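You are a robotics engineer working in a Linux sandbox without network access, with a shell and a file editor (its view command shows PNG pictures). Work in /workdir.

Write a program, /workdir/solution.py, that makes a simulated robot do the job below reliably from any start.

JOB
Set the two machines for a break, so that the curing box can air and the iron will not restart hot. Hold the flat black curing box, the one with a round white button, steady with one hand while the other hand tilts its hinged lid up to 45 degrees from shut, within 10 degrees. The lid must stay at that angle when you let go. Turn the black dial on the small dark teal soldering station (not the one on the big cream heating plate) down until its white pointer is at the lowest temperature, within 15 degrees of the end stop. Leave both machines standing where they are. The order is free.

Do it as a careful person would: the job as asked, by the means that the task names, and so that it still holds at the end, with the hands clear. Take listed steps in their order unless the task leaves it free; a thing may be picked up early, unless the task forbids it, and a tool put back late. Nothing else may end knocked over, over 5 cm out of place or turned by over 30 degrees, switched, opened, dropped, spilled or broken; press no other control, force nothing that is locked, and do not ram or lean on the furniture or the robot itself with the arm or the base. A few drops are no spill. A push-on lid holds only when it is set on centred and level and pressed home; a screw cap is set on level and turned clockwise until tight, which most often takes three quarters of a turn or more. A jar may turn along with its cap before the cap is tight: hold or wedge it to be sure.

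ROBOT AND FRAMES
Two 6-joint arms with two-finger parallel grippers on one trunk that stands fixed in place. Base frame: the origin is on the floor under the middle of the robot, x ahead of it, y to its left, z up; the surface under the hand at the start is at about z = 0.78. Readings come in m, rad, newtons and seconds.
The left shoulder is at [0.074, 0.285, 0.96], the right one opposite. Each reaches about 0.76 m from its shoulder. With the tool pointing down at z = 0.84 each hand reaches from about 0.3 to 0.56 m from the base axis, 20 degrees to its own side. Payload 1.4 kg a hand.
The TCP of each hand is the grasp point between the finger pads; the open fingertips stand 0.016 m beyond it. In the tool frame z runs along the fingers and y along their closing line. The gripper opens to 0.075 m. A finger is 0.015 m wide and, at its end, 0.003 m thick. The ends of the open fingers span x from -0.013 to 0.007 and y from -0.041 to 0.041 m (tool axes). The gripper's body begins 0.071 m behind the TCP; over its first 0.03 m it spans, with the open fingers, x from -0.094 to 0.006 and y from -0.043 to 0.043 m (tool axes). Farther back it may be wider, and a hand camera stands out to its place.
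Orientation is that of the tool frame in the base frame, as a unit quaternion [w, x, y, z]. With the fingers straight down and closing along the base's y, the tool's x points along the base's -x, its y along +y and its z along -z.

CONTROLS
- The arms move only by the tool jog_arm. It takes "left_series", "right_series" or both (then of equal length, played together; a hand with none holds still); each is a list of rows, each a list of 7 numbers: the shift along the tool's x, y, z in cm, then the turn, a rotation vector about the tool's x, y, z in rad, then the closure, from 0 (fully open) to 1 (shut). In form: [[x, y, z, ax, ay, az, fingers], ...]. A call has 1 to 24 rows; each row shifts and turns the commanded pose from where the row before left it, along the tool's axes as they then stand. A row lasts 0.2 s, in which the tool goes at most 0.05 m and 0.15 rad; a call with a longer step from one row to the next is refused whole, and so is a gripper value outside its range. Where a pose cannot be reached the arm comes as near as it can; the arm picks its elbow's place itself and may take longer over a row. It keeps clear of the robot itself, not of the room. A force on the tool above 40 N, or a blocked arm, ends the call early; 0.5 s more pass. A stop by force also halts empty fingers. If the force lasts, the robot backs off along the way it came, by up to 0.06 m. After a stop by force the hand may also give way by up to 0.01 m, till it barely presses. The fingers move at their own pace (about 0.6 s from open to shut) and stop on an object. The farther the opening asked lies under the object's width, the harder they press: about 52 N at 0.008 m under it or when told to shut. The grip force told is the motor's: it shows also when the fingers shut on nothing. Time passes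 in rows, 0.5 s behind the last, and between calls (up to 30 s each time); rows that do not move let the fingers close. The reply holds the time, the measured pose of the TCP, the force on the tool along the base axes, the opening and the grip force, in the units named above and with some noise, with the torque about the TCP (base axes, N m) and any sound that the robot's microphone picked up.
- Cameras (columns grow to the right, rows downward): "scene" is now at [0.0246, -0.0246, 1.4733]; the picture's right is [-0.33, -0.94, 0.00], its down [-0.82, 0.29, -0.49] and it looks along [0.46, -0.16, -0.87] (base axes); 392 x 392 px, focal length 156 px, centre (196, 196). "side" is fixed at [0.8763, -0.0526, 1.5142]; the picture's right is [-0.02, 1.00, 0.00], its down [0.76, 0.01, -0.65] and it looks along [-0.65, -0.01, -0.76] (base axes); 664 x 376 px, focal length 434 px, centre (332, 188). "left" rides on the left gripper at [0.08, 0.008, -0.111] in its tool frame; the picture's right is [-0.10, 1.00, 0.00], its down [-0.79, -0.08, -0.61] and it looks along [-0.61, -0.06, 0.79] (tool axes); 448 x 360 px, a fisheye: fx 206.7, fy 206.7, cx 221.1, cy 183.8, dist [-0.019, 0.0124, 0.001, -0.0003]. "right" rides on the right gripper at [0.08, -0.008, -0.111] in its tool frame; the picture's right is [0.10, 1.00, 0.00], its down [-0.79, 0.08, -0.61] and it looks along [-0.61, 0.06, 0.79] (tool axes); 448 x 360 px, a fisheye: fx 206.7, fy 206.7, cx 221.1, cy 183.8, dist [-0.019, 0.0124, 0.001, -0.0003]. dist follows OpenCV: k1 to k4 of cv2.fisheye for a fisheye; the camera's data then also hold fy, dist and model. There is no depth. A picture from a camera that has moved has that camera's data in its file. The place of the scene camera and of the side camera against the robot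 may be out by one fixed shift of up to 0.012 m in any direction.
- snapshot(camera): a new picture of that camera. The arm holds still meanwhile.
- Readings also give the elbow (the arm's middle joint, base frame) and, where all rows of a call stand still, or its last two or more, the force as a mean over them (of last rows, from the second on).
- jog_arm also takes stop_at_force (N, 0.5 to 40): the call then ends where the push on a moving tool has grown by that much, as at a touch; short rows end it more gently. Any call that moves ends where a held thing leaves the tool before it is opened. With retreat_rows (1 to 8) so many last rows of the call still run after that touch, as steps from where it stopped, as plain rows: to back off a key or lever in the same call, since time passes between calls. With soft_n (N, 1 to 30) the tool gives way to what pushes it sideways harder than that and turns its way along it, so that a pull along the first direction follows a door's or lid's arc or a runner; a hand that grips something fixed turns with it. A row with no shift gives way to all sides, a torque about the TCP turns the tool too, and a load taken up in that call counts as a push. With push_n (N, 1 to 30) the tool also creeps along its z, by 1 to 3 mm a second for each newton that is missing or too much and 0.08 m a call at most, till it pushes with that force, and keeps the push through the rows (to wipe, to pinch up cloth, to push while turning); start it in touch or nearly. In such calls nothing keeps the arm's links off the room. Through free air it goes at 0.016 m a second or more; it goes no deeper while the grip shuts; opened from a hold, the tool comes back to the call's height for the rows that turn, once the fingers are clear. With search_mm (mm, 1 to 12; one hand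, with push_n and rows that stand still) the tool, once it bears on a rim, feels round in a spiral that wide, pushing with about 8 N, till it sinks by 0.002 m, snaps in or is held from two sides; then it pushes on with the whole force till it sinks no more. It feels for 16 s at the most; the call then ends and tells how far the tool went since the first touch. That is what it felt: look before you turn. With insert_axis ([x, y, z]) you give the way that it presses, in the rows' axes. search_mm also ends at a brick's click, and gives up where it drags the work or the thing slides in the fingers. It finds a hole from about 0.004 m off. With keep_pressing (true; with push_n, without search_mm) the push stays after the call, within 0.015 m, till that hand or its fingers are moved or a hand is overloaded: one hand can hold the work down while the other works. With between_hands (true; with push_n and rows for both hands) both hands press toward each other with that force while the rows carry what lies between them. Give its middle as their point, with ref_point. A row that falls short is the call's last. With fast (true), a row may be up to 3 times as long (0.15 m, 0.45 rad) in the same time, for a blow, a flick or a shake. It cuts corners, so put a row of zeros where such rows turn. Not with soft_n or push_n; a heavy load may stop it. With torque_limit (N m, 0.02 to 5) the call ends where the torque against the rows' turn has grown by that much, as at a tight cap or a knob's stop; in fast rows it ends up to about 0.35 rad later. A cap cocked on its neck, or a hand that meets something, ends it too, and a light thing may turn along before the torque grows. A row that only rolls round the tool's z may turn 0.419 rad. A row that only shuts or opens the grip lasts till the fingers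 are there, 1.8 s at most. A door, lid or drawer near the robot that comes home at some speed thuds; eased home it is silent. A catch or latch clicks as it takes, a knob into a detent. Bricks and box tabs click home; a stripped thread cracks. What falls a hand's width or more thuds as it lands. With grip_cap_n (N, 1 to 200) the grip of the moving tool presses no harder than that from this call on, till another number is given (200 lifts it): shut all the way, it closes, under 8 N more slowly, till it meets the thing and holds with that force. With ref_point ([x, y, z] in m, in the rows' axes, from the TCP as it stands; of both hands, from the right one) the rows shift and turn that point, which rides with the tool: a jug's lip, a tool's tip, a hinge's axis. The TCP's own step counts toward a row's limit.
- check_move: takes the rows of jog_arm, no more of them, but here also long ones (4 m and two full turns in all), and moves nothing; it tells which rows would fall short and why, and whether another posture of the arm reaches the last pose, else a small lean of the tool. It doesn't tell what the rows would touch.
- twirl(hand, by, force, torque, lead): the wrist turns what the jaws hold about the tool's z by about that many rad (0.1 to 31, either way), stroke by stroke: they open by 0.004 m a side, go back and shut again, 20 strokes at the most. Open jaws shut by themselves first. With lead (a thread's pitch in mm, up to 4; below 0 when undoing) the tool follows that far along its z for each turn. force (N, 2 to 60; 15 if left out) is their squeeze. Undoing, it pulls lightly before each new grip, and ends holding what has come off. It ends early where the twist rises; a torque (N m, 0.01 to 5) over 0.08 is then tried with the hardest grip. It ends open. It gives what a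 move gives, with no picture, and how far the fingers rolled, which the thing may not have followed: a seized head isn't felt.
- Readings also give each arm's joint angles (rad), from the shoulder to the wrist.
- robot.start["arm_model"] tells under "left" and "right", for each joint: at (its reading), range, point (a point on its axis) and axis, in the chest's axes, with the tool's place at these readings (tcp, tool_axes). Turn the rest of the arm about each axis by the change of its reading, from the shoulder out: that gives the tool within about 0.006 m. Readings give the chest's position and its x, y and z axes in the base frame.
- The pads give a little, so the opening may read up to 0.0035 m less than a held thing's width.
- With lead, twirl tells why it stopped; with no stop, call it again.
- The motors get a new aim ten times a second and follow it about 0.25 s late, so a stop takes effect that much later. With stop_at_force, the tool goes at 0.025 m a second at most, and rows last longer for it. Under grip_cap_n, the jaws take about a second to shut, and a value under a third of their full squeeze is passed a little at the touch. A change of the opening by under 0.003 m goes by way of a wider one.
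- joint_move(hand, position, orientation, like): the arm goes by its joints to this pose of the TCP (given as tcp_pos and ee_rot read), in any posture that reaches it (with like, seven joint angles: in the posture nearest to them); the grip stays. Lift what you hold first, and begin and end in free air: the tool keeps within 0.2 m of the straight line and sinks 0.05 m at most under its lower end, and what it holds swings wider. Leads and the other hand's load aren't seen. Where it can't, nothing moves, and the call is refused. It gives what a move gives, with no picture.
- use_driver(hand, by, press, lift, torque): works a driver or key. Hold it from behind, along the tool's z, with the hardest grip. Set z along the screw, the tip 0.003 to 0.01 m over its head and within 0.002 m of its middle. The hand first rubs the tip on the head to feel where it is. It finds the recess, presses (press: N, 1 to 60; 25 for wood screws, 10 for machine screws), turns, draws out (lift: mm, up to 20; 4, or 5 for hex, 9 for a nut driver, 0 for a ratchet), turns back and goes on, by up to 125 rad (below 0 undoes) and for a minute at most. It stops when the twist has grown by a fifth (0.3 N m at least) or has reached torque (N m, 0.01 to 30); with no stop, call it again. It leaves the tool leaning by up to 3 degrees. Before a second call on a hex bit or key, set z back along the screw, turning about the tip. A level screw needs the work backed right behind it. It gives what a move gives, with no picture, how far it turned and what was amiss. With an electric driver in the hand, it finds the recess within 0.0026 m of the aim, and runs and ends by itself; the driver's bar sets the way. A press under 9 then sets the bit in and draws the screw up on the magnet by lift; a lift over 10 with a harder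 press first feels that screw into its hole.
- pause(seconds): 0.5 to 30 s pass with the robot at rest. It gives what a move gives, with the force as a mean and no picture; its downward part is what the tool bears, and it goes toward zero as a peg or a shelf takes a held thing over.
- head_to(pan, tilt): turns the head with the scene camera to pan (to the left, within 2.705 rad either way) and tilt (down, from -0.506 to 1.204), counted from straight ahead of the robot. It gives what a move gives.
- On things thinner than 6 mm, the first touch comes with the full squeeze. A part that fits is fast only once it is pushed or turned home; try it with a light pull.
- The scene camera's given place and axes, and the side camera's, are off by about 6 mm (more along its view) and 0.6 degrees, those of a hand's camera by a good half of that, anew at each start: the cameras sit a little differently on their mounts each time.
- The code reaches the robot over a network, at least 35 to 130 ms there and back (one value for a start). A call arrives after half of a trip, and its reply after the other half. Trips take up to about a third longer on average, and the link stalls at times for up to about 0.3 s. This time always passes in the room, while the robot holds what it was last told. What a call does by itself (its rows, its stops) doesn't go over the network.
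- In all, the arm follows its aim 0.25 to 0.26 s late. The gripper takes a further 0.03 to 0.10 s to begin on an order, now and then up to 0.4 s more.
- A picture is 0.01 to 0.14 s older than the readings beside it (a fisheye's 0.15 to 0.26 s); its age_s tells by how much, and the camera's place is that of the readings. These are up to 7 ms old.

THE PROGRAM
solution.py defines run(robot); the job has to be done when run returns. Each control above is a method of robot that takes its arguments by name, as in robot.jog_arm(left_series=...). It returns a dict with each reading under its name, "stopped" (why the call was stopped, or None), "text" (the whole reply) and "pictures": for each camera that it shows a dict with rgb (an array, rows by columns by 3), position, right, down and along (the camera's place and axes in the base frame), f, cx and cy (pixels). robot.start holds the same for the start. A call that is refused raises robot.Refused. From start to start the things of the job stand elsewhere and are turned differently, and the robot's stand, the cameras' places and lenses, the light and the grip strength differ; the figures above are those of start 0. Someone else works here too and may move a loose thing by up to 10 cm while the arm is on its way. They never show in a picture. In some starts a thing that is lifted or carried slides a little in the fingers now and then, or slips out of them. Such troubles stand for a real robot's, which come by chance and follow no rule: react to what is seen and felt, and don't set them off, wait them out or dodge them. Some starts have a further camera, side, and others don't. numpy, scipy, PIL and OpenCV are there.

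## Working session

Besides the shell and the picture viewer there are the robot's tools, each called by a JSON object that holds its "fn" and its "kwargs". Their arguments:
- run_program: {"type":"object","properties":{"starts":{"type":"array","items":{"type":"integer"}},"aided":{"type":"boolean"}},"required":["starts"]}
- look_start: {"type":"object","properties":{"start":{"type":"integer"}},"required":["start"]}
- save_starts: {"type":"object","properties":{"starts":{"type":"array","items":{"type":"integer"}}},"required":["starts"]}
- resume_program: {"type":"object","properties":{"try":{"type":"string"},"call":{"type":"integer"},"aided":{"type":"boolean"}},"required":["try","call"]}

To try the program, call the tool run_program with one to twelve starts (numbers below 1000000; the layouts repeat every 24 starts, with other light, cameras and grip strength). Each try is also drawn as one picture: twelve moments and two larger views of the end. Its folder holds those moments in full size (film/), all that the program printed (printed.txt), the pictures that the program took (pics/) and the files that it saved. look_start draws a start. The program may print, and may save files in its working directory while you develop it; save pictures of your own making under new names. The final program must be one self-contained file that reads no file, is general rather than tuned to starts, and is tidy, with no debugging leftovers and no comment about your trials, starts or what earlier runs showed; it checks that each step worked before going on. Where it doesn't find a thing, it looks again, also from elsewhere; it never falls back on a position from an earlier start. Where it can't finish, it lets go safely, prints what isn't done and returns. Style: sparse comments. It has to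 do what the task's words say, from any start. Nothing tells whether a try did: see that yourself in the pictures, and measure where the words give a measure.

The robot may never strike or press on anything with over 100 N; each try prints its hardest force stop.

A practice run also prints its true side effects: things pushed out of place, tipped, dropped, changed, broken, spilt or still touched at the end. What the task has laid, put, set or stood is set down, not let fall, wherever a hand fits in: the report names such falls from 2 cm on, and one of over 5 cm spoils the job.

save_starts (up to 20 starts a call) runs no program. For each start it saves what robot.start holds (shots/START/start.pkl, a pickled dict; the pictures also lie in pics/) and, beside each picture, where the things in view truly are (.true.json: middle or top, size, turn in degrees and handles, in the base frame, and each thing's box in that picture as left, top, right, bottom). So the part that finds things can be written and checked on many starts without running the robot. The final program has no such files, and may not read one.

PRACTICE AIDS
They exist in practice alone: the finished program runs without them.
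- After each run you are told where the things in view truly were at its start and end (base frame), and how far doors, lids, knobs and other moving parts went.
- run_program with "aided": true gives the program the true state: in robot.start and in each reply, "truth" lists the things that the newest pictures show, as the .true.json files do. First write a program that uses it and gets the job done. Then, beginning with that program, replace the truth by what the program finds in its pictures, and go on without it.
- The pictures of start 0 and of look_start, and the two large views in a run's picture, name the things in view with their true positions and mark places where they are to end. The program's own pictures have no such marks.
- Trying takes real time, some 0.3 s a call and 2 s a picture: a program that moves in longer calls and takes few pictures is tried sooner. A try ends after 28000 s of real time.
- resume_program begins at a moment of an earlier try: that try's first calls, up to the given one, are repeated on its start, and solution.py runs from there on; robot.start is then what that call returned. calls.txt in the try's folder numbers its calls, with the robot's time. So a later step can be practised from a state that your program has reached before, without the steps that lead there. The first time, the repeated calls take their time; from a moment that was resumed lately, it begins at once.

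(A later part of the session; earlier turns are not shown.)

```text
truly, at the start (base frame, m): UV curing box middle [0.544, -0.123, 0.799], turned -93.0 degrees; curing box lid middle [0.544, -0.105, 0.819], turned to -0.0 degrees (shut 0.0, open 100.0); temperature dial middle [0.614, 0.034, 0.839], turned to 70.0 degrees (shut 0.0, open 240.0); soldering iron middle [0.321, 0.103, 0.795], turned -101.0 degrees; small black phone middle [0.361, -0.013, 0.784], turned -86.0 degrees; wide rubber offcut middle [0.39, 0.046, 0.785], turned 0.0 degrees; heating plate dial middle [0.355, -0.415, 0.836], turned to 0.0 degrees (shut 0.0, open 240.0); flat file middle [0.412, 0.048, 0.789], turned -83.0 degrees; tin heat shield middle [0.392, 0.123, 0.788], turned -90.0 degrees; tweezers arm middle [0.411, 0.123, 0.793], turned to -0.0 degrees (shut 0.0, open 5.0); curved tweezers middle [0.413, 0.132, 0.792], turned -55.0 degrees; red soldering pad middle [0.372, 0.17, 0.785], turned -92.0 degrees; red precision screwdriver middle [0.448, 0.043, 0.793], turned -97.0 degrees; curing box button middle [0.523, -0.185, 0.815], slid to -0.0 (shut 0.0, open 0.002); blue phone mainboard middle [0.325, 0.22, 0.79], turned -73.0 degrees; small lithium cell middle [0.441, 0.119, 0.79], turned -140.0 degrees
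truly, at the end (base frame, m): UV curing box middle [0.547, -0.123, 0.799], turned -96.0 degrees; curing box lid middle [0.563, -0.107, 0.854], turned to 47.9 degrees (shut 0.0, open 100.0); temperature dial middle [0.614, 0.034, 0.839], turned to 0.0 degrees (shut 0.0, open 240.0); blue phone mainboard middle [0.325, 0.22, 0.79], turned -73.0 degrees; heating plate dial middle [0.355, -0.415, 0.836], turned to 0.0 degrees (shut 0.0, open 240.0); scorched rubber block middle [0.409, 0.295, 0.787], turned 0.0 degrees; red soldering pad middle [0.372, 0.17, 0.785], turned -92.0 degrees; long rubber block middle [0.417, 0.325, 0.787], turned 0.0 degrees; silicone work mat middle [0.414, 0.184, 0.784], turned -92.0 degrees; white earbud middle [0.47, 0.219, 0.791], turned -102.0 degrees; charging board middle [0.353, 0.364, 0.781], turned -28.0 degrees; tweezers arm middle [0.411, 0.123, 0.793], turned to -0.0 degrees (shut 0.0, open 5.0); tin heat shield middle [0.392, 0.123, 0.788], turned -90.0 degrees; curved tweezers middle [0.413, 0.132, 0.792], turned -55.0 degrees; curing box button middle [0.522, -0.183, 0.815], slid to -0.0 (shut 0.0, open 0.002); opened neckband module middle [0.478, 0.166, 0.791], turned -57.0 degrees
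truly, parts that move: curing box lid turns from 0 (shut) to 100 (open) degrees: -0 at the start, -0 to 48 on the way, 47.9 at the end; temperature dial turns from 0 (shut) to 240 (open) degrees: 70 at the start, -0 to 70.1 on the way, 0 at the end; heating plate dial turns from 0 (shut) to 240 (open) degrees: 0 at the start, 0 to 0 on the way, 0 at the end; tweezers arm turns from 0 (shut) to 5 (open) degrees: -0 at the start, -0 to -0 on the way, -0 at the end; curing box button slides from 0 (shut) to 2 (open) mm: -0 at the start, -0 to -0 on the way, -0 at the end; soldering station switch turns from -12 (shut) to 12 (open) degrees: -12 at the start, -12 to -12 on the way, -12 at the end; middle mat lid turns from 0 (shut) to 130 (open) degrees: -0 at the start, -0 to -0 on the way, -0 at the end; right mat lid turns from 0 (shut) to 130 (open) degrees: -0 at the start, -0 to -0 on the way, -0 at the end

start 110: the program ran to its end; ended at 168 s after 125 calls; force stops 0; side effects: none; picture: runs/033_start110/film.png
truly, at the start (base frame, m): UV curing box middle [0.516, -0.073, 0.799], turned 4.0 degrees; curing box lid middle [0.499, -0.075, 0.819], turned to -0.0 degrees (shut 0.0, open 100.0); temperature dial middle [0.614, 0.083, 0.839], turned to 70.0 degrees (shut 0.0, open 240.0); soldering iron middle [0.321, 0.153, 0.795], turned -101.0 degrees; small black phone middle [0.361, 0.037, 0.784], turned -86.0 degrees; wide rubber offcut middle [0.39, 0.096, 0.785], turned 0.0 degrees; flat file middle [0.412, 0.098, 0.789], turned -83.0 degrees; tin heat shield middle [0.392, 0.173, 0.788], turned -90.0 degrees; heating plate dial middle [0.355, -0.365, 0.836], turned to 0.0 degrees (shut 0.0, open 240.0); tweezers arm middle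 [0.411, 0.173, 0.793], turned to -0.0 degrees (shut 0.0, open 5.0); red precision screwdriver middle [0.448, 0.093, 0.793], turned -97.0 degrees; curved tweezers middle [0.413, 0.182, 0.792], turned -55.0 degrees; red soldering pad middle [0.372, 0.22, 0.785], turned -92.0 degrees; key flex strip middle [0.408, 0.203, 0.788], turned -42.0 degrees; small lithium cell middle [0.441, 0.169, 0.79], turned -140.0 degrees; paper warranty label middle [0.464, 0.023, 0.783], its own corners [[0.446, 0.036, 0.784], [0.465, 0.001, 0.78], [0.482, 0.011, 0.781], [0.463, 0.046, 0.784]], 100% lying open
truly, at the end (base frame, m): UV curing box middle [0.517, -0.074, 0.799], turned 4.0 degrees; curing box lid middle [0.499, -0.064, 0.85], turned to 42.5 degrees (shut 0.0, open 100.0); temperature dial middle [0.614, 0.083, 0.839], turned to -0.0 degrees (shut 0.0, open 240.0); heating plate dial middle [0.355, -0.365, 0.836], turned to 0.0 degrees (shut 0.0, open 240.0); blue phone mainboard middle [0.325, 0.27, 0.79], turned -73.0 degrees; red soldering pad middle [0.372, 0.22, 0.785], turned -92.0 degrees; key flex strip middle [0.408, 0.203, 0.788], turned -42.0 degrees; tweezers arm middle [0.411, 0.173, 0.793], turned to -0.0 degrees (shut 0.0, open 5.0); silicone work mat middle [0.415, 0.234, 0.784], turned -92.0 degrees; tin heat shield middle [0.392, 0.173, 0.788], turned -90.0 degrees; curved tweezers middle [0.413, 0.182, 0.792], turned -55.0 degrees; earpiece speaker middle [0.457, 0.256, 0.789], turned -66.0 degrees; white earbud middle [0.47, 0.269, 0.791], turned -102.0 degrees; soldering iron middle [0.321, 0.153, 0.795], turned -101.0 degrees; scorched rubber block middle [0.409, 0.345, 0.787], turned 0.0 degrees; heating plate switch middle [0.357, -0.432, 0.827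], turned to -12.0 degrees (shut -12.0, open 12.0)
truly, parts that move: curing box lid turns from 0 (shut) to 100 (open) degrees: -0 at the start, -0 to 42.5 on the way, 42.5 at the end; temperature dial turns from 0 (shut) to 240 (open) degrees: 70 at the start, -0 to 70 on the way, -0 at the end; heating plate dial turns from 0 (shut) to 240 (open) degrees: 0 at the start, 0 to 0 on the way, 0 at the end; tweezers arm turns from 0 (shut) to 5 (open) degrees: -0 at the start, -0 to -0 on the way, -0 at the end; soldering station switch turns from -12 (shut) to 12 (open) degrees: -12 at the start, -12 to -12 on the way, -12 at the end; right mat lid turns from 0 (shut) to 130 (open) degrees: -0 at the start, -0 to -0 on the way, -0 at the end; middle mat lid turns from 0 (shut) to 130 (open) degrees: -0 at the start, -0 to -0 on the way, -0 at the end; left mat lid turns from 0 (shut) to 130 (open) degrees: -0 at the start, -0 to -0 on the way, -0 at the end

start 111: the program ran to its end; ended at 156 s after 115 calls; force stops 0; side effects: none; picture: runs/033_start111/film.png
truly, at the start (base frame, m): UV curing box middle [0.363, -0.148, 0.795], turned -21.0 degrees; curing box lid middle [0.346, -0.143, 0.815], turned to -0.0 degrees (shut 0.0, open 100.0); temperature dial middle [0.564, 0.033, 0.839], turned to 70.0 degrees (shut 0.0, open 240.0); soldering iron middle [0.271, 0.103, 0.795], turned -101.0 degrees; small black phone middle [0.311, -0.013, 0.784], turned -86.0 degrees; curing box button middle [0.415, -0.187, 0.811], slid to -0.0 (shut 0.0, open 0.002); wide rubber offcut middle [0.34, 0.046, 0.785], turned 0.0 degrees; flat file middle [0.362, 0.048, 0.789], turned -83.0 degrees; heating plate dial middle [0.305, -0.415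, 0.836], turned to 0.0 degrees (shut 0.0, open 240.0); tin heat shield middle [0.342, 0.123, 0.788], turned -90.0 degrees; tweezers arm middle [0.361, 0.123, 0.793], turned to -0.0 degrees (shut 0.0, open 5.0); red precision screwdriver middle [0.398, 0.043, 0.793], turned -97.0 degrees; curved tweezers middle [0.363, 0.132, 0.792], turned -55.0 degrees; small lithium cell middle [0.391, 0.119, 0.79], turned -140.0 degrees; paper warranty label middle [0.414, -0.026, 0.783], its own corners [[0.395, -0.014, 0.784], [0.414, -0.049, 0.78], [0.432, -0.039, 0.781], [0.413, -0.004, 0.784]], 100% lying open; red soldering pad middle [0.322, 0.17, 0.785], turned -92.0 degrees
truly, at the end (base frame, m): UV curing box middle [0.363, -0.148, 0.795], turned -21.0 degrees; curing box lid middle [0.351, -0.129, 0.849], turned to 45.6 degrees (shut 0.0, open 100.0); temperature dial middle [0.564, 0.033, 0.839], turned to 0.6 degrees (shut 0.0, open 240.0); curing box button middle [0.415, -0.187, 0.811], slid to -0.0 (shut 0.0, open 0.002); scorched rubber block middle [0.359, 0.295, 0.787], turned 0.0 degrees; white earbud middle [0.42, 0.219, 0.791], turned -102.0 degrees; long rubber block middle [0.367, 0.325, 0.787], turned 0.0 degrees; heating plate dial middle [0.305, -0.415, 0.836], turned to 0.0 degrees (shut 0.0, open 240.0); taped sensor middle [0.425, 0.242, 0.785], turned -94.0 degrees; blue phone mainboard middle [0.275, 0.22, 0.79], turned -73.0 degrees; silicone work mat middle [0.364, 0.184, 0.784], turned -92.0 degrees; plastic pry stick middle [0.427, 0.193, 0.79], turned -28.0 degrees; fan rotor middle [0.535, -0.28, 0.847], turned to -0.0 degrees (shut 0.0, open 360.0); red soldering pad middle [0.322, 0.17, 0.785], turned -92.0 degrees; opened neckband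 module middle [0.428, 0.166, 0.791], turned -57.0 degrees; large shield can middle [0.455, 0.259, 0.784], turned -75.0 degrees
truly, parts that move: curing box lid turns from 0 (shut) to 100 (open) degrees: -0 at the start, -0 to 45.7 on the way, 45.6 at the end; temperature dial turns from 0 (shut) to 240 (open) degrees: 70 at the start, 0.6 to 70 on the way, 0.6 at the end; curing box button slides from 0 (shut) to 2 (open) mm: -0 at the start, -0 to -0 on the way, -0 at the end; heating plate dial turns from 0 (shut) to 240 (open) degrees: 0 at the start, 0 to 0 on the way, 0 at the end; tweezers arm turns from 0 (shut) to 5 (open) degrees: -0 at the start, -0 to -0 on the way, -0 at the end; left mat lid turns from 0 (shut) to 130 (open) degrees: -0 at the start, -0 to -0 on the way, -0 at the end; fan rotor turns from 0 (shut) to 360 (open) degrees: -0 at the start, -0 to -0 on the way, -0 at the end; soldering station switch turns from -12 (shut) to 12 (open) degrees: -12 at the start, -12 to -12 on the way, -12 at the end

start 112: the program ran to its end; ended at 151 s after 111 calls; force stops 0; side effects: none; picture: runs/033_start112/film.png
truly, at the start (base frame, m): UV curing box middle [0.491, -0.019, 0.799], turned -104.0 degrees; curing box lid middle [0.494, -0.001, 0.819], turned to -0.0 degrees (shut 0.0, open 100.0); temperature dial middle [0.564, 0.133, 0.839], turned to 70.0 degrees (shut 0.0, open 240.0); heating plate dial middle [0.305, -0.315, 0.836], turned to 0.0 degrees (shut 0.0, open 240.0); small black phone middle [0.311, 0.087, 0.784], turned -86.0 degrees; soldering iron middle [0.271, 0.203, 0.795], turned -101.0 degrees; wide rubber offcut middle [0.34, 0.146, 0.785], turned 0.0 degrees; heating plate switch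 middle [0.308, -0.382, 0.827], turned to -12.0 degrees (shut -12.0, open 12.0); flat file middle [0.362, 0.148, 0.789], turned -83.0 degrees; screen heating plate middle [0.4, -0.34, 0.806], turned -90.0 degrees; red precision screwdriver middle [0.398, 0.143, 0.793], turned -97.0 degrees; fan rotor middle [0.535, -0.18, 0.847], turned to -0.0 degrees (shut 0.0, open 360.0); paper warranty label middle [0.413, 0.068, 0.783], its own corners [[0.395, 0.081, 0.784], [0.414, 0.046, 0.78], [0.432, 0.055, 0.781], [0.413, 0.09, 0.784]], 100% lying open; fume fan switch middle [0.496, -0.215, 0.796], turned to -12.0 degrees (shut -12.0, open 12.0); tin heat shield middle [0.342, 0.223, 0.788], turned -90.0 degrees; curing box button middle [0.459, -0.075, 0.815], slid to -0.0 (shut 0.0, open 0.002)
truly, at the end (base frame, m): UV curing box middle [0.491, -0.018, 0.799], turned -104.0 degrees; curing box lid middle [0.509, -0.004, 0.853], turned to 46.0 degrees (shut 0.0, open 100.0); temperature dial middle [0.564, 0.133, 0.839], turned to 0.3 degrees (shut 0.0, open 240.0); heating plate dial middle [0.305, -0.315, 0.836], turned to 0.0 degrees (shut 0.0, open 240.0); tweezers arm middle [0.362, 0.223, 0.793], turned to -0.0 degrees (shut 0.0, open 5.0); curved tweezers middle [0.363, 0.232, 0.792], turned -55.0 degrees; tin heat shield middle [0.342, 0.223, 0.788], turned -90.0 degrees; small lithium cell middle [0.391, 0.219, 0.79], turned -140.0 degrees; opened neckband module middle [0.428, 0.266, 0.791], turned -57.0 degrees; red soldering pad middle [0.322, 0.27, 0.785], turned -92.0 degrees; silicone work mat middle [0.365, 0.284, 0.784], turned -92.0 degrees; heating plate switch middle [0.308, -0.382, 0.827], turned to -12.0 degrees (shut -12.0, open 12.0); screen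 heating plate middle [0.4, -0.34, 0.806], turned -90.0 degrees; plastic pry stick middle [0.427, 0.293, 0.79], turned -28.0 degrees; white earbud middle [0.42, 0.319, 0.791], turned -102.0 degrees; charging port middle [0.414, 0.202, 0.785], turned -124.0 degrees
truly, parts that move: curing box lid turns from 0 (shut) to 100 (open) degrees: -0 at the start, -0 to 46.1 on the way, 46 at the end; temperature dial turns from 0 (shut) to 240 (open) degrees: 70 at the start, 0.3 to 70 on the way, 0.3 at the end; heating plate dial turns from 0 (shut) to 240 (open) degrees: 0 at the start, 0 to 0 on the way, 0 at the end; heating plate switch turns from -12 (shut) to 12 (open) degrees: -12 at the start, -12 to -12 on the way, -12 at the end; fan rotor turns from 0 (shut) to 360 (open) degrees: -0 at the start, -0 to -0 on the way, -0 at the end; fume fan switch turns from -12 (shut) to 12 (open) degrees: -12 at the start, -12 to -12 on the way, -12 at the end; curing box button slides from 0 (shut) to 2 (open) mm: -0 at the start, -0 to -0 on the way, -0 at the end; tweezers arm turns from 0 (shut) to 5 (open) degrees: -0 at the start, -0 to -0 on the way, -0 at the end

start 113: the program ran to its end; ended at 148 s after 107 calls; force stops 0; side effects: none; picture: runs/033_start113/film.png
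truly, at the start (base frame, m): UV curing box middle [0.541, -0.118, 0.799], turned -115.0 degrees; curing box lid middle [0.547, -0.102, 0.819], turned to -0.0 degrees (shut 0.0, open 100.0); temperature dial middle [0.614, 0.033, 0.839], turned to 70.0 degrees (shut 0.0, open 240.0); soldering iron middle [0.321, 0.103, 0.795], turned -101.0 degrees; small black phone middle [0.361, -0.013, 0.784], turned -86.0 degrees; wide rubber offcut middle [0.39, 0.046, 0.785], turned 0.0 degrees; tin heat shield middle [0.392, 0.123, 0.788], turned -90.0 degrees; flat file middle [0.412, 0.048, 0.789], turned -83.0 degrees; tweezers arm middle [0.411, 0.123, 0.793], turned to -0.0 degrees (shut 0.0, open 5.0); red soldering pad middle [0.372, 0.17, 0.785], turned -92.0 degrees; curved tweezers middle [0.413, 0.132, 0.792], turned -55.0 degrees; blue phone mainboard middle [0.325, 0.22, 0.79], turned -73.0 degrees; red precision screwdriver middle [0.448, 0.043, 0.793], turned -97.0 degrees; small lithium cell middle [0.441, 0.119, 0.79], turned -140.0 degrees; curing box button middle [0.498, -0.167, 0.815], slid to -0.0 (shut 0.0, open 0.002); silicone work mat middle [0.414, 0.184, 0.784], turned -92.0 degrees
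truly, at the end (base frame, m): UV curing box middle [0.541, -0.118, 0.799], turned -115.0 degrees; curing box lid middle [0.562, -0.108, 0.853], turned to 47.2 degrees (shut 0.0, open 100.0); temperature dial middle [0.614, 0.033, 0.839], turned to 2.6 degrees (shut 0.0, open 240.0); blue phone mainboard middle [0.325, 0.22, 0.79], turned -73.0 degrees; heating plate dial middle [0.355, -0.415, 0.836], turned to 0.0 degrees (shut 0.0, open 240.0); scorched rubber block middle [0.409, 0.295, 0.787], turned 0.0 degrees; red soldering pad middle [0.372, 0.17, 0.785], turned -92.0 degrees; long rubber block middle [0.417, 0.325, 0.787], turned 0.0 degrees; silicone work mat middle [0.414, 0.184, 0.784], turned -92.0 degrees; white earbud middle [0.47, 0.219, 0.791], turned -102.0 degrees; curing box button middle [0.499, -0.167, 0.814], slid to -0.0 (shut 0.0, open 0.002); charging board middle [0.353, 0.364, 0.781], turned -28.0 degrees; tweezers arm middle [0.411, 0.123, 0.793], turned to -0.0 degrees (shut 0.0, open 5.0); tin heat shield middle [0.392, 0.123, 0.788], turned -90.0 degrees; plastic pry stick middle [0.477, 0.193, 0.79], turned -28.0 degrees; curved tweezers middle [0.413, 0.132, 0.792], turned -55.0 degrees
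truly, parts that move: curing box lid turns from 0 (shut) to 100 (open) degrees: -0 at the start, -0 to 47.3 on the way, 47.2 at the end; temperature dial turns from 0 (shut) to 240 (open) degrees: 70 at the start, 2.6 to 70.1 on the way, 2.6 at the end; tweezers arm turns from 0 (shut) to 5 (open) degrees: -0 at the start, -0 to -0 on the way, -0 at the end; curing box button slides from 0 (shut) to 2 (open) mm: -0 at the start, -0 to -0 on the way, -0 at the end; heating plate dial turns from 0 (shut) to 240 (open) degrees: 0 at the start, 0 to 0 on the way, 0 at the end; soldering station switch turns from -12 (shut) to 12 (open) degrees: -12 at the start, -12 to -12 on the way, -12 at the end; right mat lid turns from 0 (shut) to 130 (open) degrees: -0 at the start, -0 to -0 on the way, -0 at the end; middle mat lid turns from 0 (shut) to 130 (open) degrees: -0 at the start, -0 to -0 on the way, -0 at the end

start 114: the program ran to its end; ended at 147 s after 116 calls; force stops 0; side effects: none; picture: runs/033_start114/film.png
truly, at the start (base frame, m): UV curing box middle [0.46, -0.039, 0.799], turned -8.0 degrees; curing box lid middle [0.442, -0.037, 0.819], turned to -0.0 degrees (shut 0.0, open 100.0); temperature dial middle [0.564, 0.133, 0.839], turned to 70.0 degrees (shut 0.0, open 240.0); small black phone middle [0.311, 0.087, 0.784], turned -86.0 degrees; soldering iron middle [0.271, 0.203, 0.795], turned -101.0 degrees; heating plate dial middle [0.305, -0.315, 0.836], turned to 0.0 degrees (shut 0.0, open 240.0); wide rubber offcut middle [0.34, 0.146, 0.785], turned 0.0 degrees; flat file middle [0.362, 0.148, 0.789], turned -83.0 degrees; red precision screwdriver middle [0.398, 0.143, 0.793], turned -97.0 degrees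; tin heat shield middle [0.342, 0.223, 0.788], turned -90.0 degrees; tweezers arm middle [0.362, 0.223, 0.793], turned to -0.0 degrees (shut 0.0, open 5.0); paper warranty label middle [0.41, 0.073, 0.783], its own corners [[0.392, 0.085, 0.783], [0.412, 0.051, 0.78], [0.429, 0.061, 0.782], [0.409, 0.095, 0.784]], 100% lying open; curved tweezers middle [0.363, 0.232, 0.792], turned -55.0 degrees; small lithium cell middle [0.391, 0.219, 0.79], turned -140.0 degrees; spare part pack middle [0.431, 0.095, 0.782], turned 0.0 degrees; charging port middle [0.414, 0.202, 0.785], turned -124.0 degrees
truly, at the end (base frame, m): UV curing box middle [0.461, -0.037, 0.799], turned -8.0 degrees; curing box lid middle [0.445, -0.023, 0.851], turned to 43.6 degrees (shut 0.0, open 100.0); temperature dial middle [0.563, 0.133, 0.839], turned to -0.0 degrees (shut 0.0, open 240.0); heating plate dial middle [0.305, -0.315, 0.836], turned to 0.0 degrees (shut 0.0, open 240.0); tweezers arm middle [0.362, 0.223, 0.793], turned to -0.0 degrees (shut 0.0, open 5.0); curved tweezers middle [0.363, 0.232, 0.792], turned -55.0 degrees; tin heat shield middle [0.342, 0.223, 0.788], turned -90.0 degrees; small lithium cell middle [0.391, 0.219, 0.79], turned -140.0 degrees; heating plate switch middle [0.308, -0.382, 0.827], turned to -12.0 degrees (shut -12.0, open 12.0); screen heating plate middle [0.4, -0.34, 0.806], turned -90.0 degrees; red soldering pad middle [0.322, 0.27, 0.785], turned -92.0 degrees; opened neckband module middle [0.428, 0.266, 0.791], turned -57.0 degrees; silicone work mat middle [0.365, 0.284, 0.784], turned -92.0 degrees; earpiece speaker middle [0.407, 0.306, 0.789], turned -66.0 degrees; plastic pry stick middle [0.427, 0.293, 0.79], turned -28.0 degrees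; white earbud middle [0.42, 0.319, 0.791], turned -102.0 degrees
truly, parts that move: curing box lid turns from 0 (shut) to 100 (open) degrees: -0 at the start, -0 to 43.6 on the way, 43.6 at the end; temperature dial turns from 0 (shut) to 240 (open) degrees: 70 at the start, -0 to 70 on the way, -0 at the end; heating plate dial turns from 0 (shut) to 240 (open) degrees: 0 at the start, 0 to 0 on the way, 0 at the end; tweezers arm turns from 0 (shut) to 5 (open) degrees: -0 at the start, -0 to -0 on the way, -0 at the end; fan rotor turns from 0 (shut) to 360 (open) degrees: -0 at the start, -0 to -0 on the way, -0 at the end; right mat lid turns from 0 (shut) to 130 (open) degrees: -0 at the start, -0 to -0 on the way, -0 at the end; middle mat lid turns from 0 (shut) to 130 (open) degrees: -0 at the start, -0 to -0 on the way, -0 at the end; left mat lid turns from 0 (shut) to 130 (open) degrees: -0 at the start, -0 to -0 on the way, -0 at the end
```

{"fn": "run_program", "kwargs": {"starts": [115,116,117,118,119,120,121,122,123,124,125,133]}}

```text
start 115: the program ran to its end; ended at 171 s after 117 calls; force stops 0; side effects: none; picture: runs/034_start115/film.png
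truly, at the start (base frame, m): UV curing box middle [0.41, -0.122, 0.795], turned -42.0 degrees; curing box lid middle [0.397, -0.111, 0.815], turned to -0.0 degrees (shut 0.0, open 100.0); temperature dial middle [0.614, 0.083, 0.839], turned to 70.0 degrees (shut 0.0, open 240.0); small black phone middle [0.361, 0.037, 0.784], turned -86.0 degrees; soldering iron middle [0.321, 0.153, 0.795], turned -101.0 degrees; wide rubber offcut middle [0.39, 0.096, 0.785], turned 0.0 degrees; flat file middle [0.412, 0.098, 0.789], turned -83.0 degrees; heating plate dial middle [0.355, -0.365, 0.836], turned to 0.0 degrees (shut 0.0, open 240.0); curing box button middle [0.445, -0.178, 0.811], slid to -0.0 (shut 0.0, open 0.002); tin heat shield middle [0.392, 0.173, 0.788], turned -90.0 degrees; red precision screwdriver middle [0.448, 0.093, 0.793], turned -97.0 degrees; paper warranty label middle [0.464, 0.024, 0.783], its own corners [[0.446, 0.036, 0.784], [0.464, 0.001, 0.78], [0.482, 0.011, 0.781], [0.463, 0.046, 0.784]], 100% lying open; tweezers arm middle [0.411, 0.173, 0.793], turned to -0.0 degrees (shut 0.0, open 5.0); curved tweezers middle [0.413, 0.182, 0.792], turned -55.0 degrees; spare part pack middle [0.481, 0.045, 0.782], turned 0.0 degrees; small lithium cell middle [0.441, 0.169, 0.79], turned -140.0 degrees
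truly, at the end (base frame, m): UV curing box middle [0.41, -0.122, 0.795], turned -42.0 degrees; curing box lid middle [0.405, -0.102, 0.848], turned to 43.5 degrees (shut 0.0, open 100.0); temperature dial middle [0.612, 0.084, 0.839], turned to 3.3 degrees (shut 0.0, open 240.0); heating plate dial middle [0.355, -0.365, 0.836], turned to 0.0 degrees (shut 0.0, open 240.0); blue phone mainboard middle [0.325, 0.27, 0.79], turned -73.0 degrees; red soldering pad middle [0.372, 0.22, 0.785], turned -92.0 degrees; curing box button middle [0.445, -0.178, 0.811], slid to -0.0 (shut 0.0, open 0.002); silicone work mat middle [0.415, 0.234, 0.784], turned -92.0 degrees; tweezers arm middle [0.411, 0.173, 0.793], turned to -0.0 degrees (shut 0.0, open 5.0); tin heat shield middle [0.392, 0.173, 0.788], turned -90.0 degrees; curved tweezers middle [0.413, 0.182, 0.792], turned -55.0 degrees; soldering iron middle [0.321, 0.153, 0.795], turned -101.0 degrees; scorched rubber block middle [0.409, 0.345, 0.787], turned 0.0 degrees; white earbud middle [0.47, 0.269, 0.791], turned -102.0 degrees; opened neckband module middle [0.478, 0.216, 0.791], turned -57.0 degrees; small lithium cell middle [0.441, 0.169, 0.79], turned -140.0 degrees
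truly, parts that move: curing box lid turns from 0 (shut) to 100 (open) degrees: -0 at the start, -0 to 43.6 on the way, 43.5 at the end; temperature dial turns from 0 (shut) to 240 (open) degrees: 70 at the start, 3.3 to 70 on the way, 3.3 at the end; heating plate dial turns from 0 (shut) to 240 (open) degrees: 0 at the start, 0 to 0 on the way, 0 at the end; curing box button slides from 0 (shut) to 2 (open) mm: -0 at the start, -0 to -0 on the way, -0 at the end; tweezers arm turns from 0 (shut) to 5 (open) degrees: -0 at the start, -0 to -0 on the way, -0 at the end; soldering station switch turns from -12 (shut) to 12 (open) degrees: -12 at the start, -12 to -12 on the way, -12 at the end; right mat lid turns from 0 (shut) to 130 (open) degrees: -0 at the start, -0 to -0 on the way, -0 at the end; middle mat lid turns from 0 (shut) to 130 (open) degrees: -0 at the start, -0 to -0 on the way, -0 at the end

start 116: the program ran to its end; ended at 174 s after 116 calls; force stops 0; side effects: none; picture: runs/034_start116/film.png
truly, at the start (base frame, m): UV curing box middle [0.489, -0.021, 0.799], turned -115.0 degrees; curing box lid middle [0.496, -0.004, 0.819], turned to -0.0 degrees (shut 0.0, open 100.0); temperature dial middle [0.564, 0.133, 0.839], turned to 70.0 degrees (shut 0.0, open 240.0); heating plate dial middle [0.305, -0.315, 0.836], turned to 0.0 degrees (shut 0.0, open 240.0); small black phone middle [0.311, 0.087, 0.784], turned -86.0 degrees; soldering iron middle [0.271, 0.203, 0.795], turned -101.0 degrees; wide rubber offcut middle [0.34, 0.146, 0.785], turned 0.0 degrees; heating plate switch middle [0.308, -0.382, 0.827], turned to -12.0 degrees (shut -12.0, open 12.0); screen heating plate middle [0.4, -0.34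, 0.806], turned -90.0 degrees; flat file middle [0.362, 0.148, 0.789], turned -83.0 degrees; fan rotor middle [0.535, -0.18, 0.847], turned to -0.0 degrees (shut 0.0, open 360.0); fume fan switch middle [0.496, -0.215, 0.796], turned to -12.0 degrees (shut -12.0, open 12.0); red precision screwdriver middle [0.398, 0.143, 0.793], turned -97.0 degrees; curing box button middle [0.446, -0.07, 0.814], slid to -0.0 (shut 0.0, open 0.002); tin heat shield middle [0.342, 0.223, 0.788], turned -90.0 degrees; paper warranty label middle [0.409, 0.069, 0.781], its own corners [[0.389, 0.079, 0.78], [0.414, 0.048, 0.78], [0.429, 0.06, 0.78], [0.404, 0.091, 0.78]], 100% lying open
truly, at the end (base frame, m): UV curing box middle [0.49, -0.021, 0.799], turned -115.0 degrees; curing box lid middle [0.509, -0.01, 0.852], turned to 44.7 degrees (shut 0.0, open 100.0); temperature dial middle [0.564, 0.132, 0.839], turned to 0.0 degrees (shut 0.0, open 240.0); heating plate dial middle [0.305, -0.315, 0.836], turned to 0.0 degrees (shut 0.0, open 240.0); tweezers arm middle [0.362, 0.223, 0.793], turned to -0.0 degrees (shut 0.0, open 5.0); curved tweezers middle [0.363, 0.232, 0.792], turned -55.0 degrees; tin heat shield middle [0.342, 0.223, 0.788], turned -90.0 degrees; small lithium cell middle [0.391, 0.219, 0.79], turned -140.0 degrees; red soldering pad middle [0.322, 0.27, 0.785], turned -92.0 degrees; heating plate switch middle [0.308, -0.382, 0.827], turned to -12.0 degrees (shut -12.0, open 12.0); screen heating plate middle [0.4, -0.34, 0.806], turned -90.0 degrees; opened neckband module middle [0.428, 0.266, 0.791], turned -57.0 degrees; silicone work mat middle [0.365, 0.284, 0.784], turned -92.0 degrees; plastic pry stick middle [0.427, 0.293, 0.79], turned -28.0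 degrees; white earbud middle [0.42, 0.319, 0.791], turned -102.0 degrees; red precision screwdriver middle [0.398, 0.143, 0.793], turned -97.0 degrees
truly, parts that move: curing box lid turns from 0 (shut) to 100 (open) degrees: -0 at the start, -0 to 44.8 on the way, 44.7 at the end; temperature dial turns from 0 (shut) to 240 (open) degrees: 70 at the start, -0 to 70 on the way, 0 at the end; heating plate dial turns from 0 (shut) to 240 (open) degrees: 0 at the start, 0 to 0 on the way, 0 at the end; heating plate switch turns from -12 (shut) to 12 (open) degrees: -12 at the start, -12 to -12 on the way, -12 at the end; fan rotor turns from 0 (shut) to 360 (open) degrees: -0 at the start, -0 to -0 on the way, -0 at the end; fume fan switch turns from -12 (shut) to 12 (open) degrees: -12 at the start, -12 to -12 on the way, -12 at the end; curing box button slides from 0 (shut) to 2 (open) mm: -0 at the start, -0 to -0 on the way, -0 at the end; tweezers arm turns from 0 (shut) to 5 (open) degrees: -0 at the start, -0 to -0 on the way, -0 at the end

start 117: the program ran to its end; ended at 155 s after 124 calls; force stops 0; side effects: none; picture: runs/034_start117/film.png
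truly, at the start (base frame, m): UV curing box middle [0.538, -0.068, 0.799], turned -106.0 degrees; curing box lid middle [0.542, -0.051, 0.819], turned to -0.0 degrees (shut 0.0, open 100.0); temperature dial middle [0.614, 0.083, 0.839], turned to 70.0 degrees (shut 0.0, open 240.0); heating plate dial middle [0.355, -0.365, 0.836], turned to 0.0 degrees (shut 0.0, open 240.0); charging board middle [0.353, 0.414, 0.781], turned -28.0 degrees; white supply lead middle [0.401, 0.53, 0.844]; tan supply lead middle [0.415, 0.528, 0.845]; red supply lead middle [0.388, 0.54, 0.832]; beige supply lead middle [0.409, 0.538, 0.84]; loudspeaker module middle [0.396, 0.446, 0.785], turned -28.0 degrees; long rubber block middle [0.417, 0.375, 0.787], turned 0.0 degrees; copper heat spreader middle [0.388, 0.457, 0.78], turned -12.0 degrees; scorched rubber block middle [0.409, 0.345, 0.787], turned 0.0 degrees; blue phone mainboard middle [0.325, 0.27, 0.79], turned -73.0 degrees; phone back cover middle [0.398, 0.469, 0.784], turned -121.0 degrees; earbud case lid middle [0.368, 0.566, 0.823], turned to -0.0 degrees (shut 0.0, open 105.0)
truly, at the end (base frame, m): UV curing box middle [0.538, -0.069, 0.798], turned -105.0 degrees; curing box lid middle [0.555, -0.055, 0.852], turned to 45.3 degrees (shut 0.0, open 100.0); temperature dial middle [0.614, 0.083, 0.839], turned to 2.0 degrees (shut 0.0, open 240.0); heating plate dial middle [0.355, -0.365, 0.836], turned to 0.0 degrees (shut 0.0, open 240.0); blue phone mainboard middle [0.325, 0.27, 0.79], turned -73.0 degrees; red soldering pad middle [0.372, 0.22, 0.785], turned -92.0 degrees; tweezers arm middle [0.411, 0.173, 0.793], turned to -0.0 degrees (shut 0.0, open 5.0); tin heat shield middle [0.392, 0.173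, 0.788], turned -90.0 degrees; silicone work mat middle [0.415, 0.234, 0.784], turned -92.0 degrees; curved tweezers middle [0.413, 0.182, 0.792], turned -55.0 degrees; soldering iron middle [0.321, 0.153, 0.795], turned -101.0 degrees; white earbud middle [0.47, 0.269, 0.791], turned -102.0 degrees; scorched rubber block middle [0.409, 0.345, 0.787], turned 0.0 degrees; small lithium cell middle [0.441, 0.169, 0.79], turned -140.0 degrees; opened neckband module middle [0.478, 0.216, 0.791], turned -57.0 degrees; heating plate switch middle [0.357, -0.432, 0.827], turned to -12.0 degrees (shut -12.0, open 12.0)
truly, parts that move: curing box lid turns from 0 (shut) to 100 (open) degrees: -0 at the start, -0 to 45.4 on the way, 45.3 at the end; temperature dial turns from 0 (shut) to 240 (open) degrees: 70 at the start, 2 to 70 on the way, 2 at the end; heating plate dial turns from 0 (shut) to 240 (open) degrees: 0 at the start, 0 to 0 on the way, 0 at the end; earbud case lid turns from 0 (shut) to 105 (open) degrees: -0 at the start, -0 to -0 on the way, -0 at the end; curing box button slides from 0 (shut) to 2 (open) mm: -0 at the start, -0 to -0 on the way, -0 at the end; tweezers arm turns from 0 (shut) to 5 (open) degrees: -0 at the start, -0 to -0 on the way, -0 at the end; heating plate switch turns from -12 (shut) to 12 (open) degrees: -12 at the start, -12 to -12 on the way, -12 at the end; soldering station switch turns from -12 (shut) to 12 (open) degrees: -12 at the start, -12 to -12 on the way, -12 at the end

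start 118: the program ran to its end; ended at 182 s after 127 calls; force stops 0; side effects: none; picture: runs/034_start118/film.png
truly, at the start (base frame, m): UV curing box middle [0.553, -0.069, 0.799], turned -64.0 degrees; curing box lid middle [0.545, -0.054, 0.819], turned to -0.0 degrees (shut 0.0, open 100.0); temperature dial middle [0.614, 0.083, 0.839], turned to 70.0 degrees (shut 0.0, open 240.0); heating plate dial middle [0.355, -0.365, 0.836], turned to 0.0 degrees (shut 0.0, open 240.0); charging board middle [0.353, 0.414, 0.781], turned -28.0 degrees; white supply lead middle [0.401, 0.53, 0.844]; tan supply lead middle [0.415, 0.528, 0.845]; red supply lead middle [0.388, 0.54, 0.832]; beige supply lead middle [0.409, 0.538, 0.84]; loudspeaker module middle [0.396, 0.446, 0.785], turned -28.0 degrees; copper heat spreader middle [0.388, 0.457, 0.78], turned -12.0 degrees; long rubber block middle [0.417, 0.375, 0.787], turned 0.0 degrees; scorched rubber block middle [0.409, 0.345, 0.787], turned 0.0 degrees; blue phone mainboard middle [0.325, 0.27, 0.79], turned -73.0 degrees; heating plate switch middle [0.357, -0.432, 0.827], turned to -12.0 degrees (shut -12.0, open 12.0); phone back cover middle [0.398, 0.469, 0.784], turned -121.0 degrees
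truly, at the end (base frame, m): UV curing box middle [0.554, -0.069, 0.799], turned -64.0 degrees; curing box lid middle [0.557, -0.048, 0.851], turned to 44.1 degrees (shut 0.0, open 100.0); temperature dial middle [0.614, 0.083, 0.839], turned to 1.9 degrees (shut 0.0, open 240.0); heating plate dial middle [0.355, -0.365, 0.836], turned to 0.0 degrees (shut 0.0, open 240.0); blue phone mainboard middle [0.325, 0.27, 0.79], turned -73.0 degrees; red soldering pad middle [0.372, 0.22, 0.785], turned -92.0 degrees; tweezers arm middle [0.411, 0.173, 0.793], turned to -0.0 degrees (shut 0.0, open 5.0); silicone work mat middle [0.415, 0.234, 0.784], turned -92.0 degrees; tin heat shield middle [0.392, 0.173, 0.788], turned -90.0 degrees; curved tweezers middle [0.413, 0.182, 0.792], turned -55.0 degrees; soldering iron middle [0.321, 0.153, 0.795], turned -101.0 degrees; scorched rubber block middle [0.409, 0.345, 0.787], turned 0.0 degrees; white earbud middle [0.47, 0.269, 0.791], turned -102.0 degrees; opened neckband module middle [0.478, 0.216, 0.791], turned -57.0 degrees; small lithium cell middle [0.441, 0.169, 0.79], turned -140.0 degrees; heating plate switch middle [0.357, -0.432, 0.827], turned to -12.0 degrees (shut -12.0, open 12.0)
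truly, parts that move: curing box lid turns from 0 (shut) to 100 (open) degrees: -0 at the start, -0 to 44.5 on the way, 44.1 at the end; temperature dial turns from 0 (shut) to 240 (open) degrees: 70 at the start, 1.8 to 70.1 on the way, 1.9 at the end; heating plate dial turns from 0 (shut) to 240 (open) degrees: 0 at the start, 0 to 0 on the way, 0 at the end; heating plate switch turns from -12 (shut) to 12 (open) degrees: -12 at the start, -12 to -12 on the way, -12 at the end; tweezers arm turns from 0 (shut) to 5 (open) degrees: -0 at the start, -0 to -0 on the way, -0 at the end; left mat lid turns from 0 (shut) to 130 (open) degrees: -0 at the start, -0 to -0 on the way, -0 at the end; middle mat lid turns from 0 (shut) to 130 (open) degrees: -0 at the start, -0 to -0 on the way, -0 at the end; soldering station switch turns from -12 (shut) to 12 (open) degrees: -12 at the start, -12 to -12 on the way, -12 at the end

start 119: the program ran to its end; ended at 160 s after 116 calls; force stops 0; side effects: none; picture: runs/034_start119/film.png
truly, at the start (base frame, m): UV curing box middle [0.476, 0.004, 0.799], turned -144.0 degrees; curing box lid middle [0.489, 0.015, 0.819], turned to -0.0 degrees (shut 0.0, open 100.0); temperature dial middle [0.572, 0.14, 0.839], turned to 70.0 degrees (shut 0.0, open 240.0); heating plate dial middle [0.305, -0.315, 0.836], turned to 0.0 degrees (shut 0.0, open 240.0); small black phone middle [0.311, 0.087, 0.784], turned -86.0 degrees; soldering iron middle [0.271, 0.203, 0.795], turned -101.0 degrees; wide rubber offcut middle [0.34, 0.146, 0.785], turned 0.0 degrees; flat file middle [0.362, 0.148, 0.789], turned -83.0 degrees; curing box button middle [0.415, -0.019, 0.813], slid to -0.0 (shut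 0.0, open 0.002); red precision screwdriver middle [0.398, 0.143, 0.793], turned -97.0 degrees; paper warranty label middle [0.413, 0.074, 0.783], its own corners [[0.397, 0.089, 0.784], [0.41, 0.052, 0.78], [0.429, 0.058, 0.781], [0.416, 0.096, 0.785]], 100% lying open; tin heat shield middle [0.342, 0.223, 0.788], turned -90.0 degrees; tweezers arm middle [0.362, 0.223, 0.793], turned to -0.0 degrees (shut 0.0, open 5.0); heating plate switch middle [0.308, -0.382, 0.827], turned to -12.0 degrees (shut -12.0, open 12.0); curved tweezers middle [0.363, 0.232, 0.792], turned -55.0 degrees; spare part pack middle [0.432, 0.095, 0.782], turned 0.0 degrees
truly, at the end (base frame, m): UV curing box middle [0.477, 0.004, 0.799], turned -144.0 degrees; curing box lid middle [0.498, 0.003, 0.853], turned to 45.7 degrees (shut 0.0, open 100.0); temperature dial middle [0.572, 0.14, 0.839], turned to -0.0 degrees (shut 0.0, open 240.0); heating plate dial middle [0.305, -0.315, 0.836], turned to 0.0 degrees (shut 0.0, open 240.0); tweezers arm middle [0.362, 0.223, 0.793], turned to -0.0 degrees (shut 0.0, open 5.0); curved tweezers middle [0.363, 0.232, 0.792], turned -55.0 degrees; tin heat shield middle [0.342, 0.223, 0.788], turned -90.0 degrees; small lithium cell middle [0.391, 0.219, 0.79], turned -140.0 degrees; heating plate switch middle [0.308, -0.382, 0.827], turned to -12.0 degrees (shut -12.0, open 12.0); screen heating plate middle [0.4, -0.34, 0.806], turned -90.0 degrees; opened neckband module middle [0.428, 0.266, 0.791], turned -57.0 degrees; red soldering pad middle [0.322, 0.27, 0.785], turned -92.0 degrees; bent spring clip middle [0.405, 0.206, 0.788], turned -123.0 degrees; silicone work mat middle [0.365, 0.284, 0.784], turned -92.0 degrees; blue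 wire sleeve middle [0.414, 0.229, 0.784], turned -55.0 degrees; plastic pry stick middle [0.427, 0.293, 0.79], turned -28.0 degrees
truly, parts that move: curing box lid turns from 0 (shut) to 100 (open) degrees: -0 at the start, -0 to 45.8 on the way, 45.7 at the end; temperature dial turns from 0 (shut) to 240 (open) degrees: 70 at the start, -0 to 70 on the way, -0 at the end; heating plate dial turns from 0 (shut) to 240 (open) degrees: 0 at the start, 0 to 0 on the way, 0 at the end; curing box button slides from 0 (shut) to 2 (open) mm: -0 at the start, -0 to -0 on the way, -0 at the end; tweezers arm turns from 0 (shut) to 5 (open) degrees: -0 at the start, -0 to -0 on the way, -0 at the end; heating plate switch turns from -12 (shut) to 12 (open) degrees: -12 at the start, -12 to -12 on the way, -12 at the end; fan rotor turns from 0 (shut) to 360 (open) degrees: -0 at the start, -0 to -0 on the way, -0 at the end; right mat lid turns from 0 (shut) to 130 (open) degrees: -0 at the start, -0 to -0 on the way, -0 at the end

start 120: the program ran to its end; ended at 153 s after 110 calls; force stops 0; side effects: none; picture: runs/034_start120/film.png
truly, at the start (base frame, m): UV curing box middle [0.544, -0.119, 0.799], turned -101.0 degrees; curing box lid middle [0.546, -0.101, 0.819], turned to -0.0 degrees (shut 0.0, open 100.0); temperature dial middle [0.614, 0.033, 0.839], turned to 70.0 degrees (shut 0.0, open 240.0); soldering iron middle [0.321, 0.103, 0.795], turned -101.0 degrees; heating plate dial middle [0.355, -0.415, 0.836], turned to 0.0 degrees (shut 0.0, open 240.0); small black phone middle [0.361, -0.013, 0.784], turned -86.0 degrees; wide rubber offcut middle [0.39, 0.046, 0.785], turned 0.0 degrees; flat file middle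 [0.412, 0.048, 0.789], turned -83.0 degrees; tin heat shield middle [0.392, 0.123, 0.788], turned -90.0 degrees; tweezers arm middle [0.411, 0.123, 0.793], turned to -0.0 degrees (shut 0.0, open 5.0); curved tweezers middle [0.413, 0.132, 0.792], turned -55.0 degrees; red precision screwdriver middle [0.448, 0.043, 0.793], turned -97.0 degrees; paper warranty label middle [0.443, -0.008, 0.781], its own corners [[0.424, 0.003, 0.78], [0.445, -0.03, 0.78], [0.462, -0.02, 0.78], [0.441, 0.014, 0.78]], 100% lying open; heating plate switch middle [0.357, -0.482, 0.827], turned to -12.0 degrees (shut -12.0, open 12.0); red soldering pad middle [0.372, 0.17, 0.785], turned -92.0 degrees; small lithium cell middle [0.441, 0.119, 0.79], turned -140.0 degrees
truly, at the end (base frame, m): UV curing box middle [0.544, -0.118, 0.799], turned -101.0 degrees; curing box lid middle [0.56, -0.104, 0.852], turned to 45.2 degrees (shut 0.0, open 100.0); temperature dial middle [0.614, 0.033, 0.839], turned to 5.7 degrees (shut 0.0, open 240.0); blue phone mainboard middle [0.325, 0.22, 0.79], turned -73.0 degrees; heating plate dial middle [0.355, -0.415, 0.836], turned to 0.0 degrees (shut 0.0, open 240.0); scorched rubber block middle [0.409, 0.295, 0.787], turned 0.0 degrees; red soldering pad middle [0.372, 0.17, 0.785], turned -92.0 degrees; long rubber block middle [0.417, 0.325, 0.787], turned 0.0 degrees; silicone work mat middle [0.414, 0.184, 0.784], turned -92.0 degrees; earpiece speaker middle [0.457, 0.206, 0.789], turned -66.0 degrees; white earbud middle [0.47, 0.219, 0.791], turned -102.0 degrees; charging board middle [0.353, 0.364, 0.781], turned -28.0 degrees; plastic pry stick middle [0.477, 0.193, 0.79], turned -28.0 degrees; tweezers arm middle [0.411, 0.123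, 0.793], turned to -0.0 degrees (shut 0.0, open 5.0); tin heat shield middle [0.392, 0.123, 0.788], turned -90.0 degrees; curved tweezers middle [0.413, 0.132, 0.792], turned -55.0 degrees
truly, parts that move: curing box lid turns from 0 (shut) to 100 (open) degrees: -0 at the start, -0 to 45.3 on the way, 45.2 at the end; temperature dial turns from 0 (shut) to 240 (open) degrees: 70 at the start, 5.7 to 70 on the way, 5.7 at the end; heating plate dial turns from 0 (shut) to 240 (open) degrees: 0 at the start, 0 to 0 on the way, 0 at the end; tweezers arm turns from 0 (shut) to 5 (open) degrees: -0 at the start, -0 to -0 on the way, -0 at the end; heating plate switch turns from -12 (shut) to 12 (open) degrees: -12 at the start, -12 to -12 on the way, -12 at the end; curing box button slides from 0 (shut) to 2 (open) mm: -0 at the start, -0 to -0 on the way, -0 at the end; soldering station switch turns from -12 (shut) to 12 (open) degrees: -12 at the start, -12 to -12 on the way, -12 at the end; right mat lid turns from 0 (shut) to 130 (open) degrees: -0 at the start, -0 to -0 on the way, -0 at the end

start 121: the program ran to its end; ended at 154 s after 108 calls; force stops 0; side effects: none; picture: runs/034_start121/film.png
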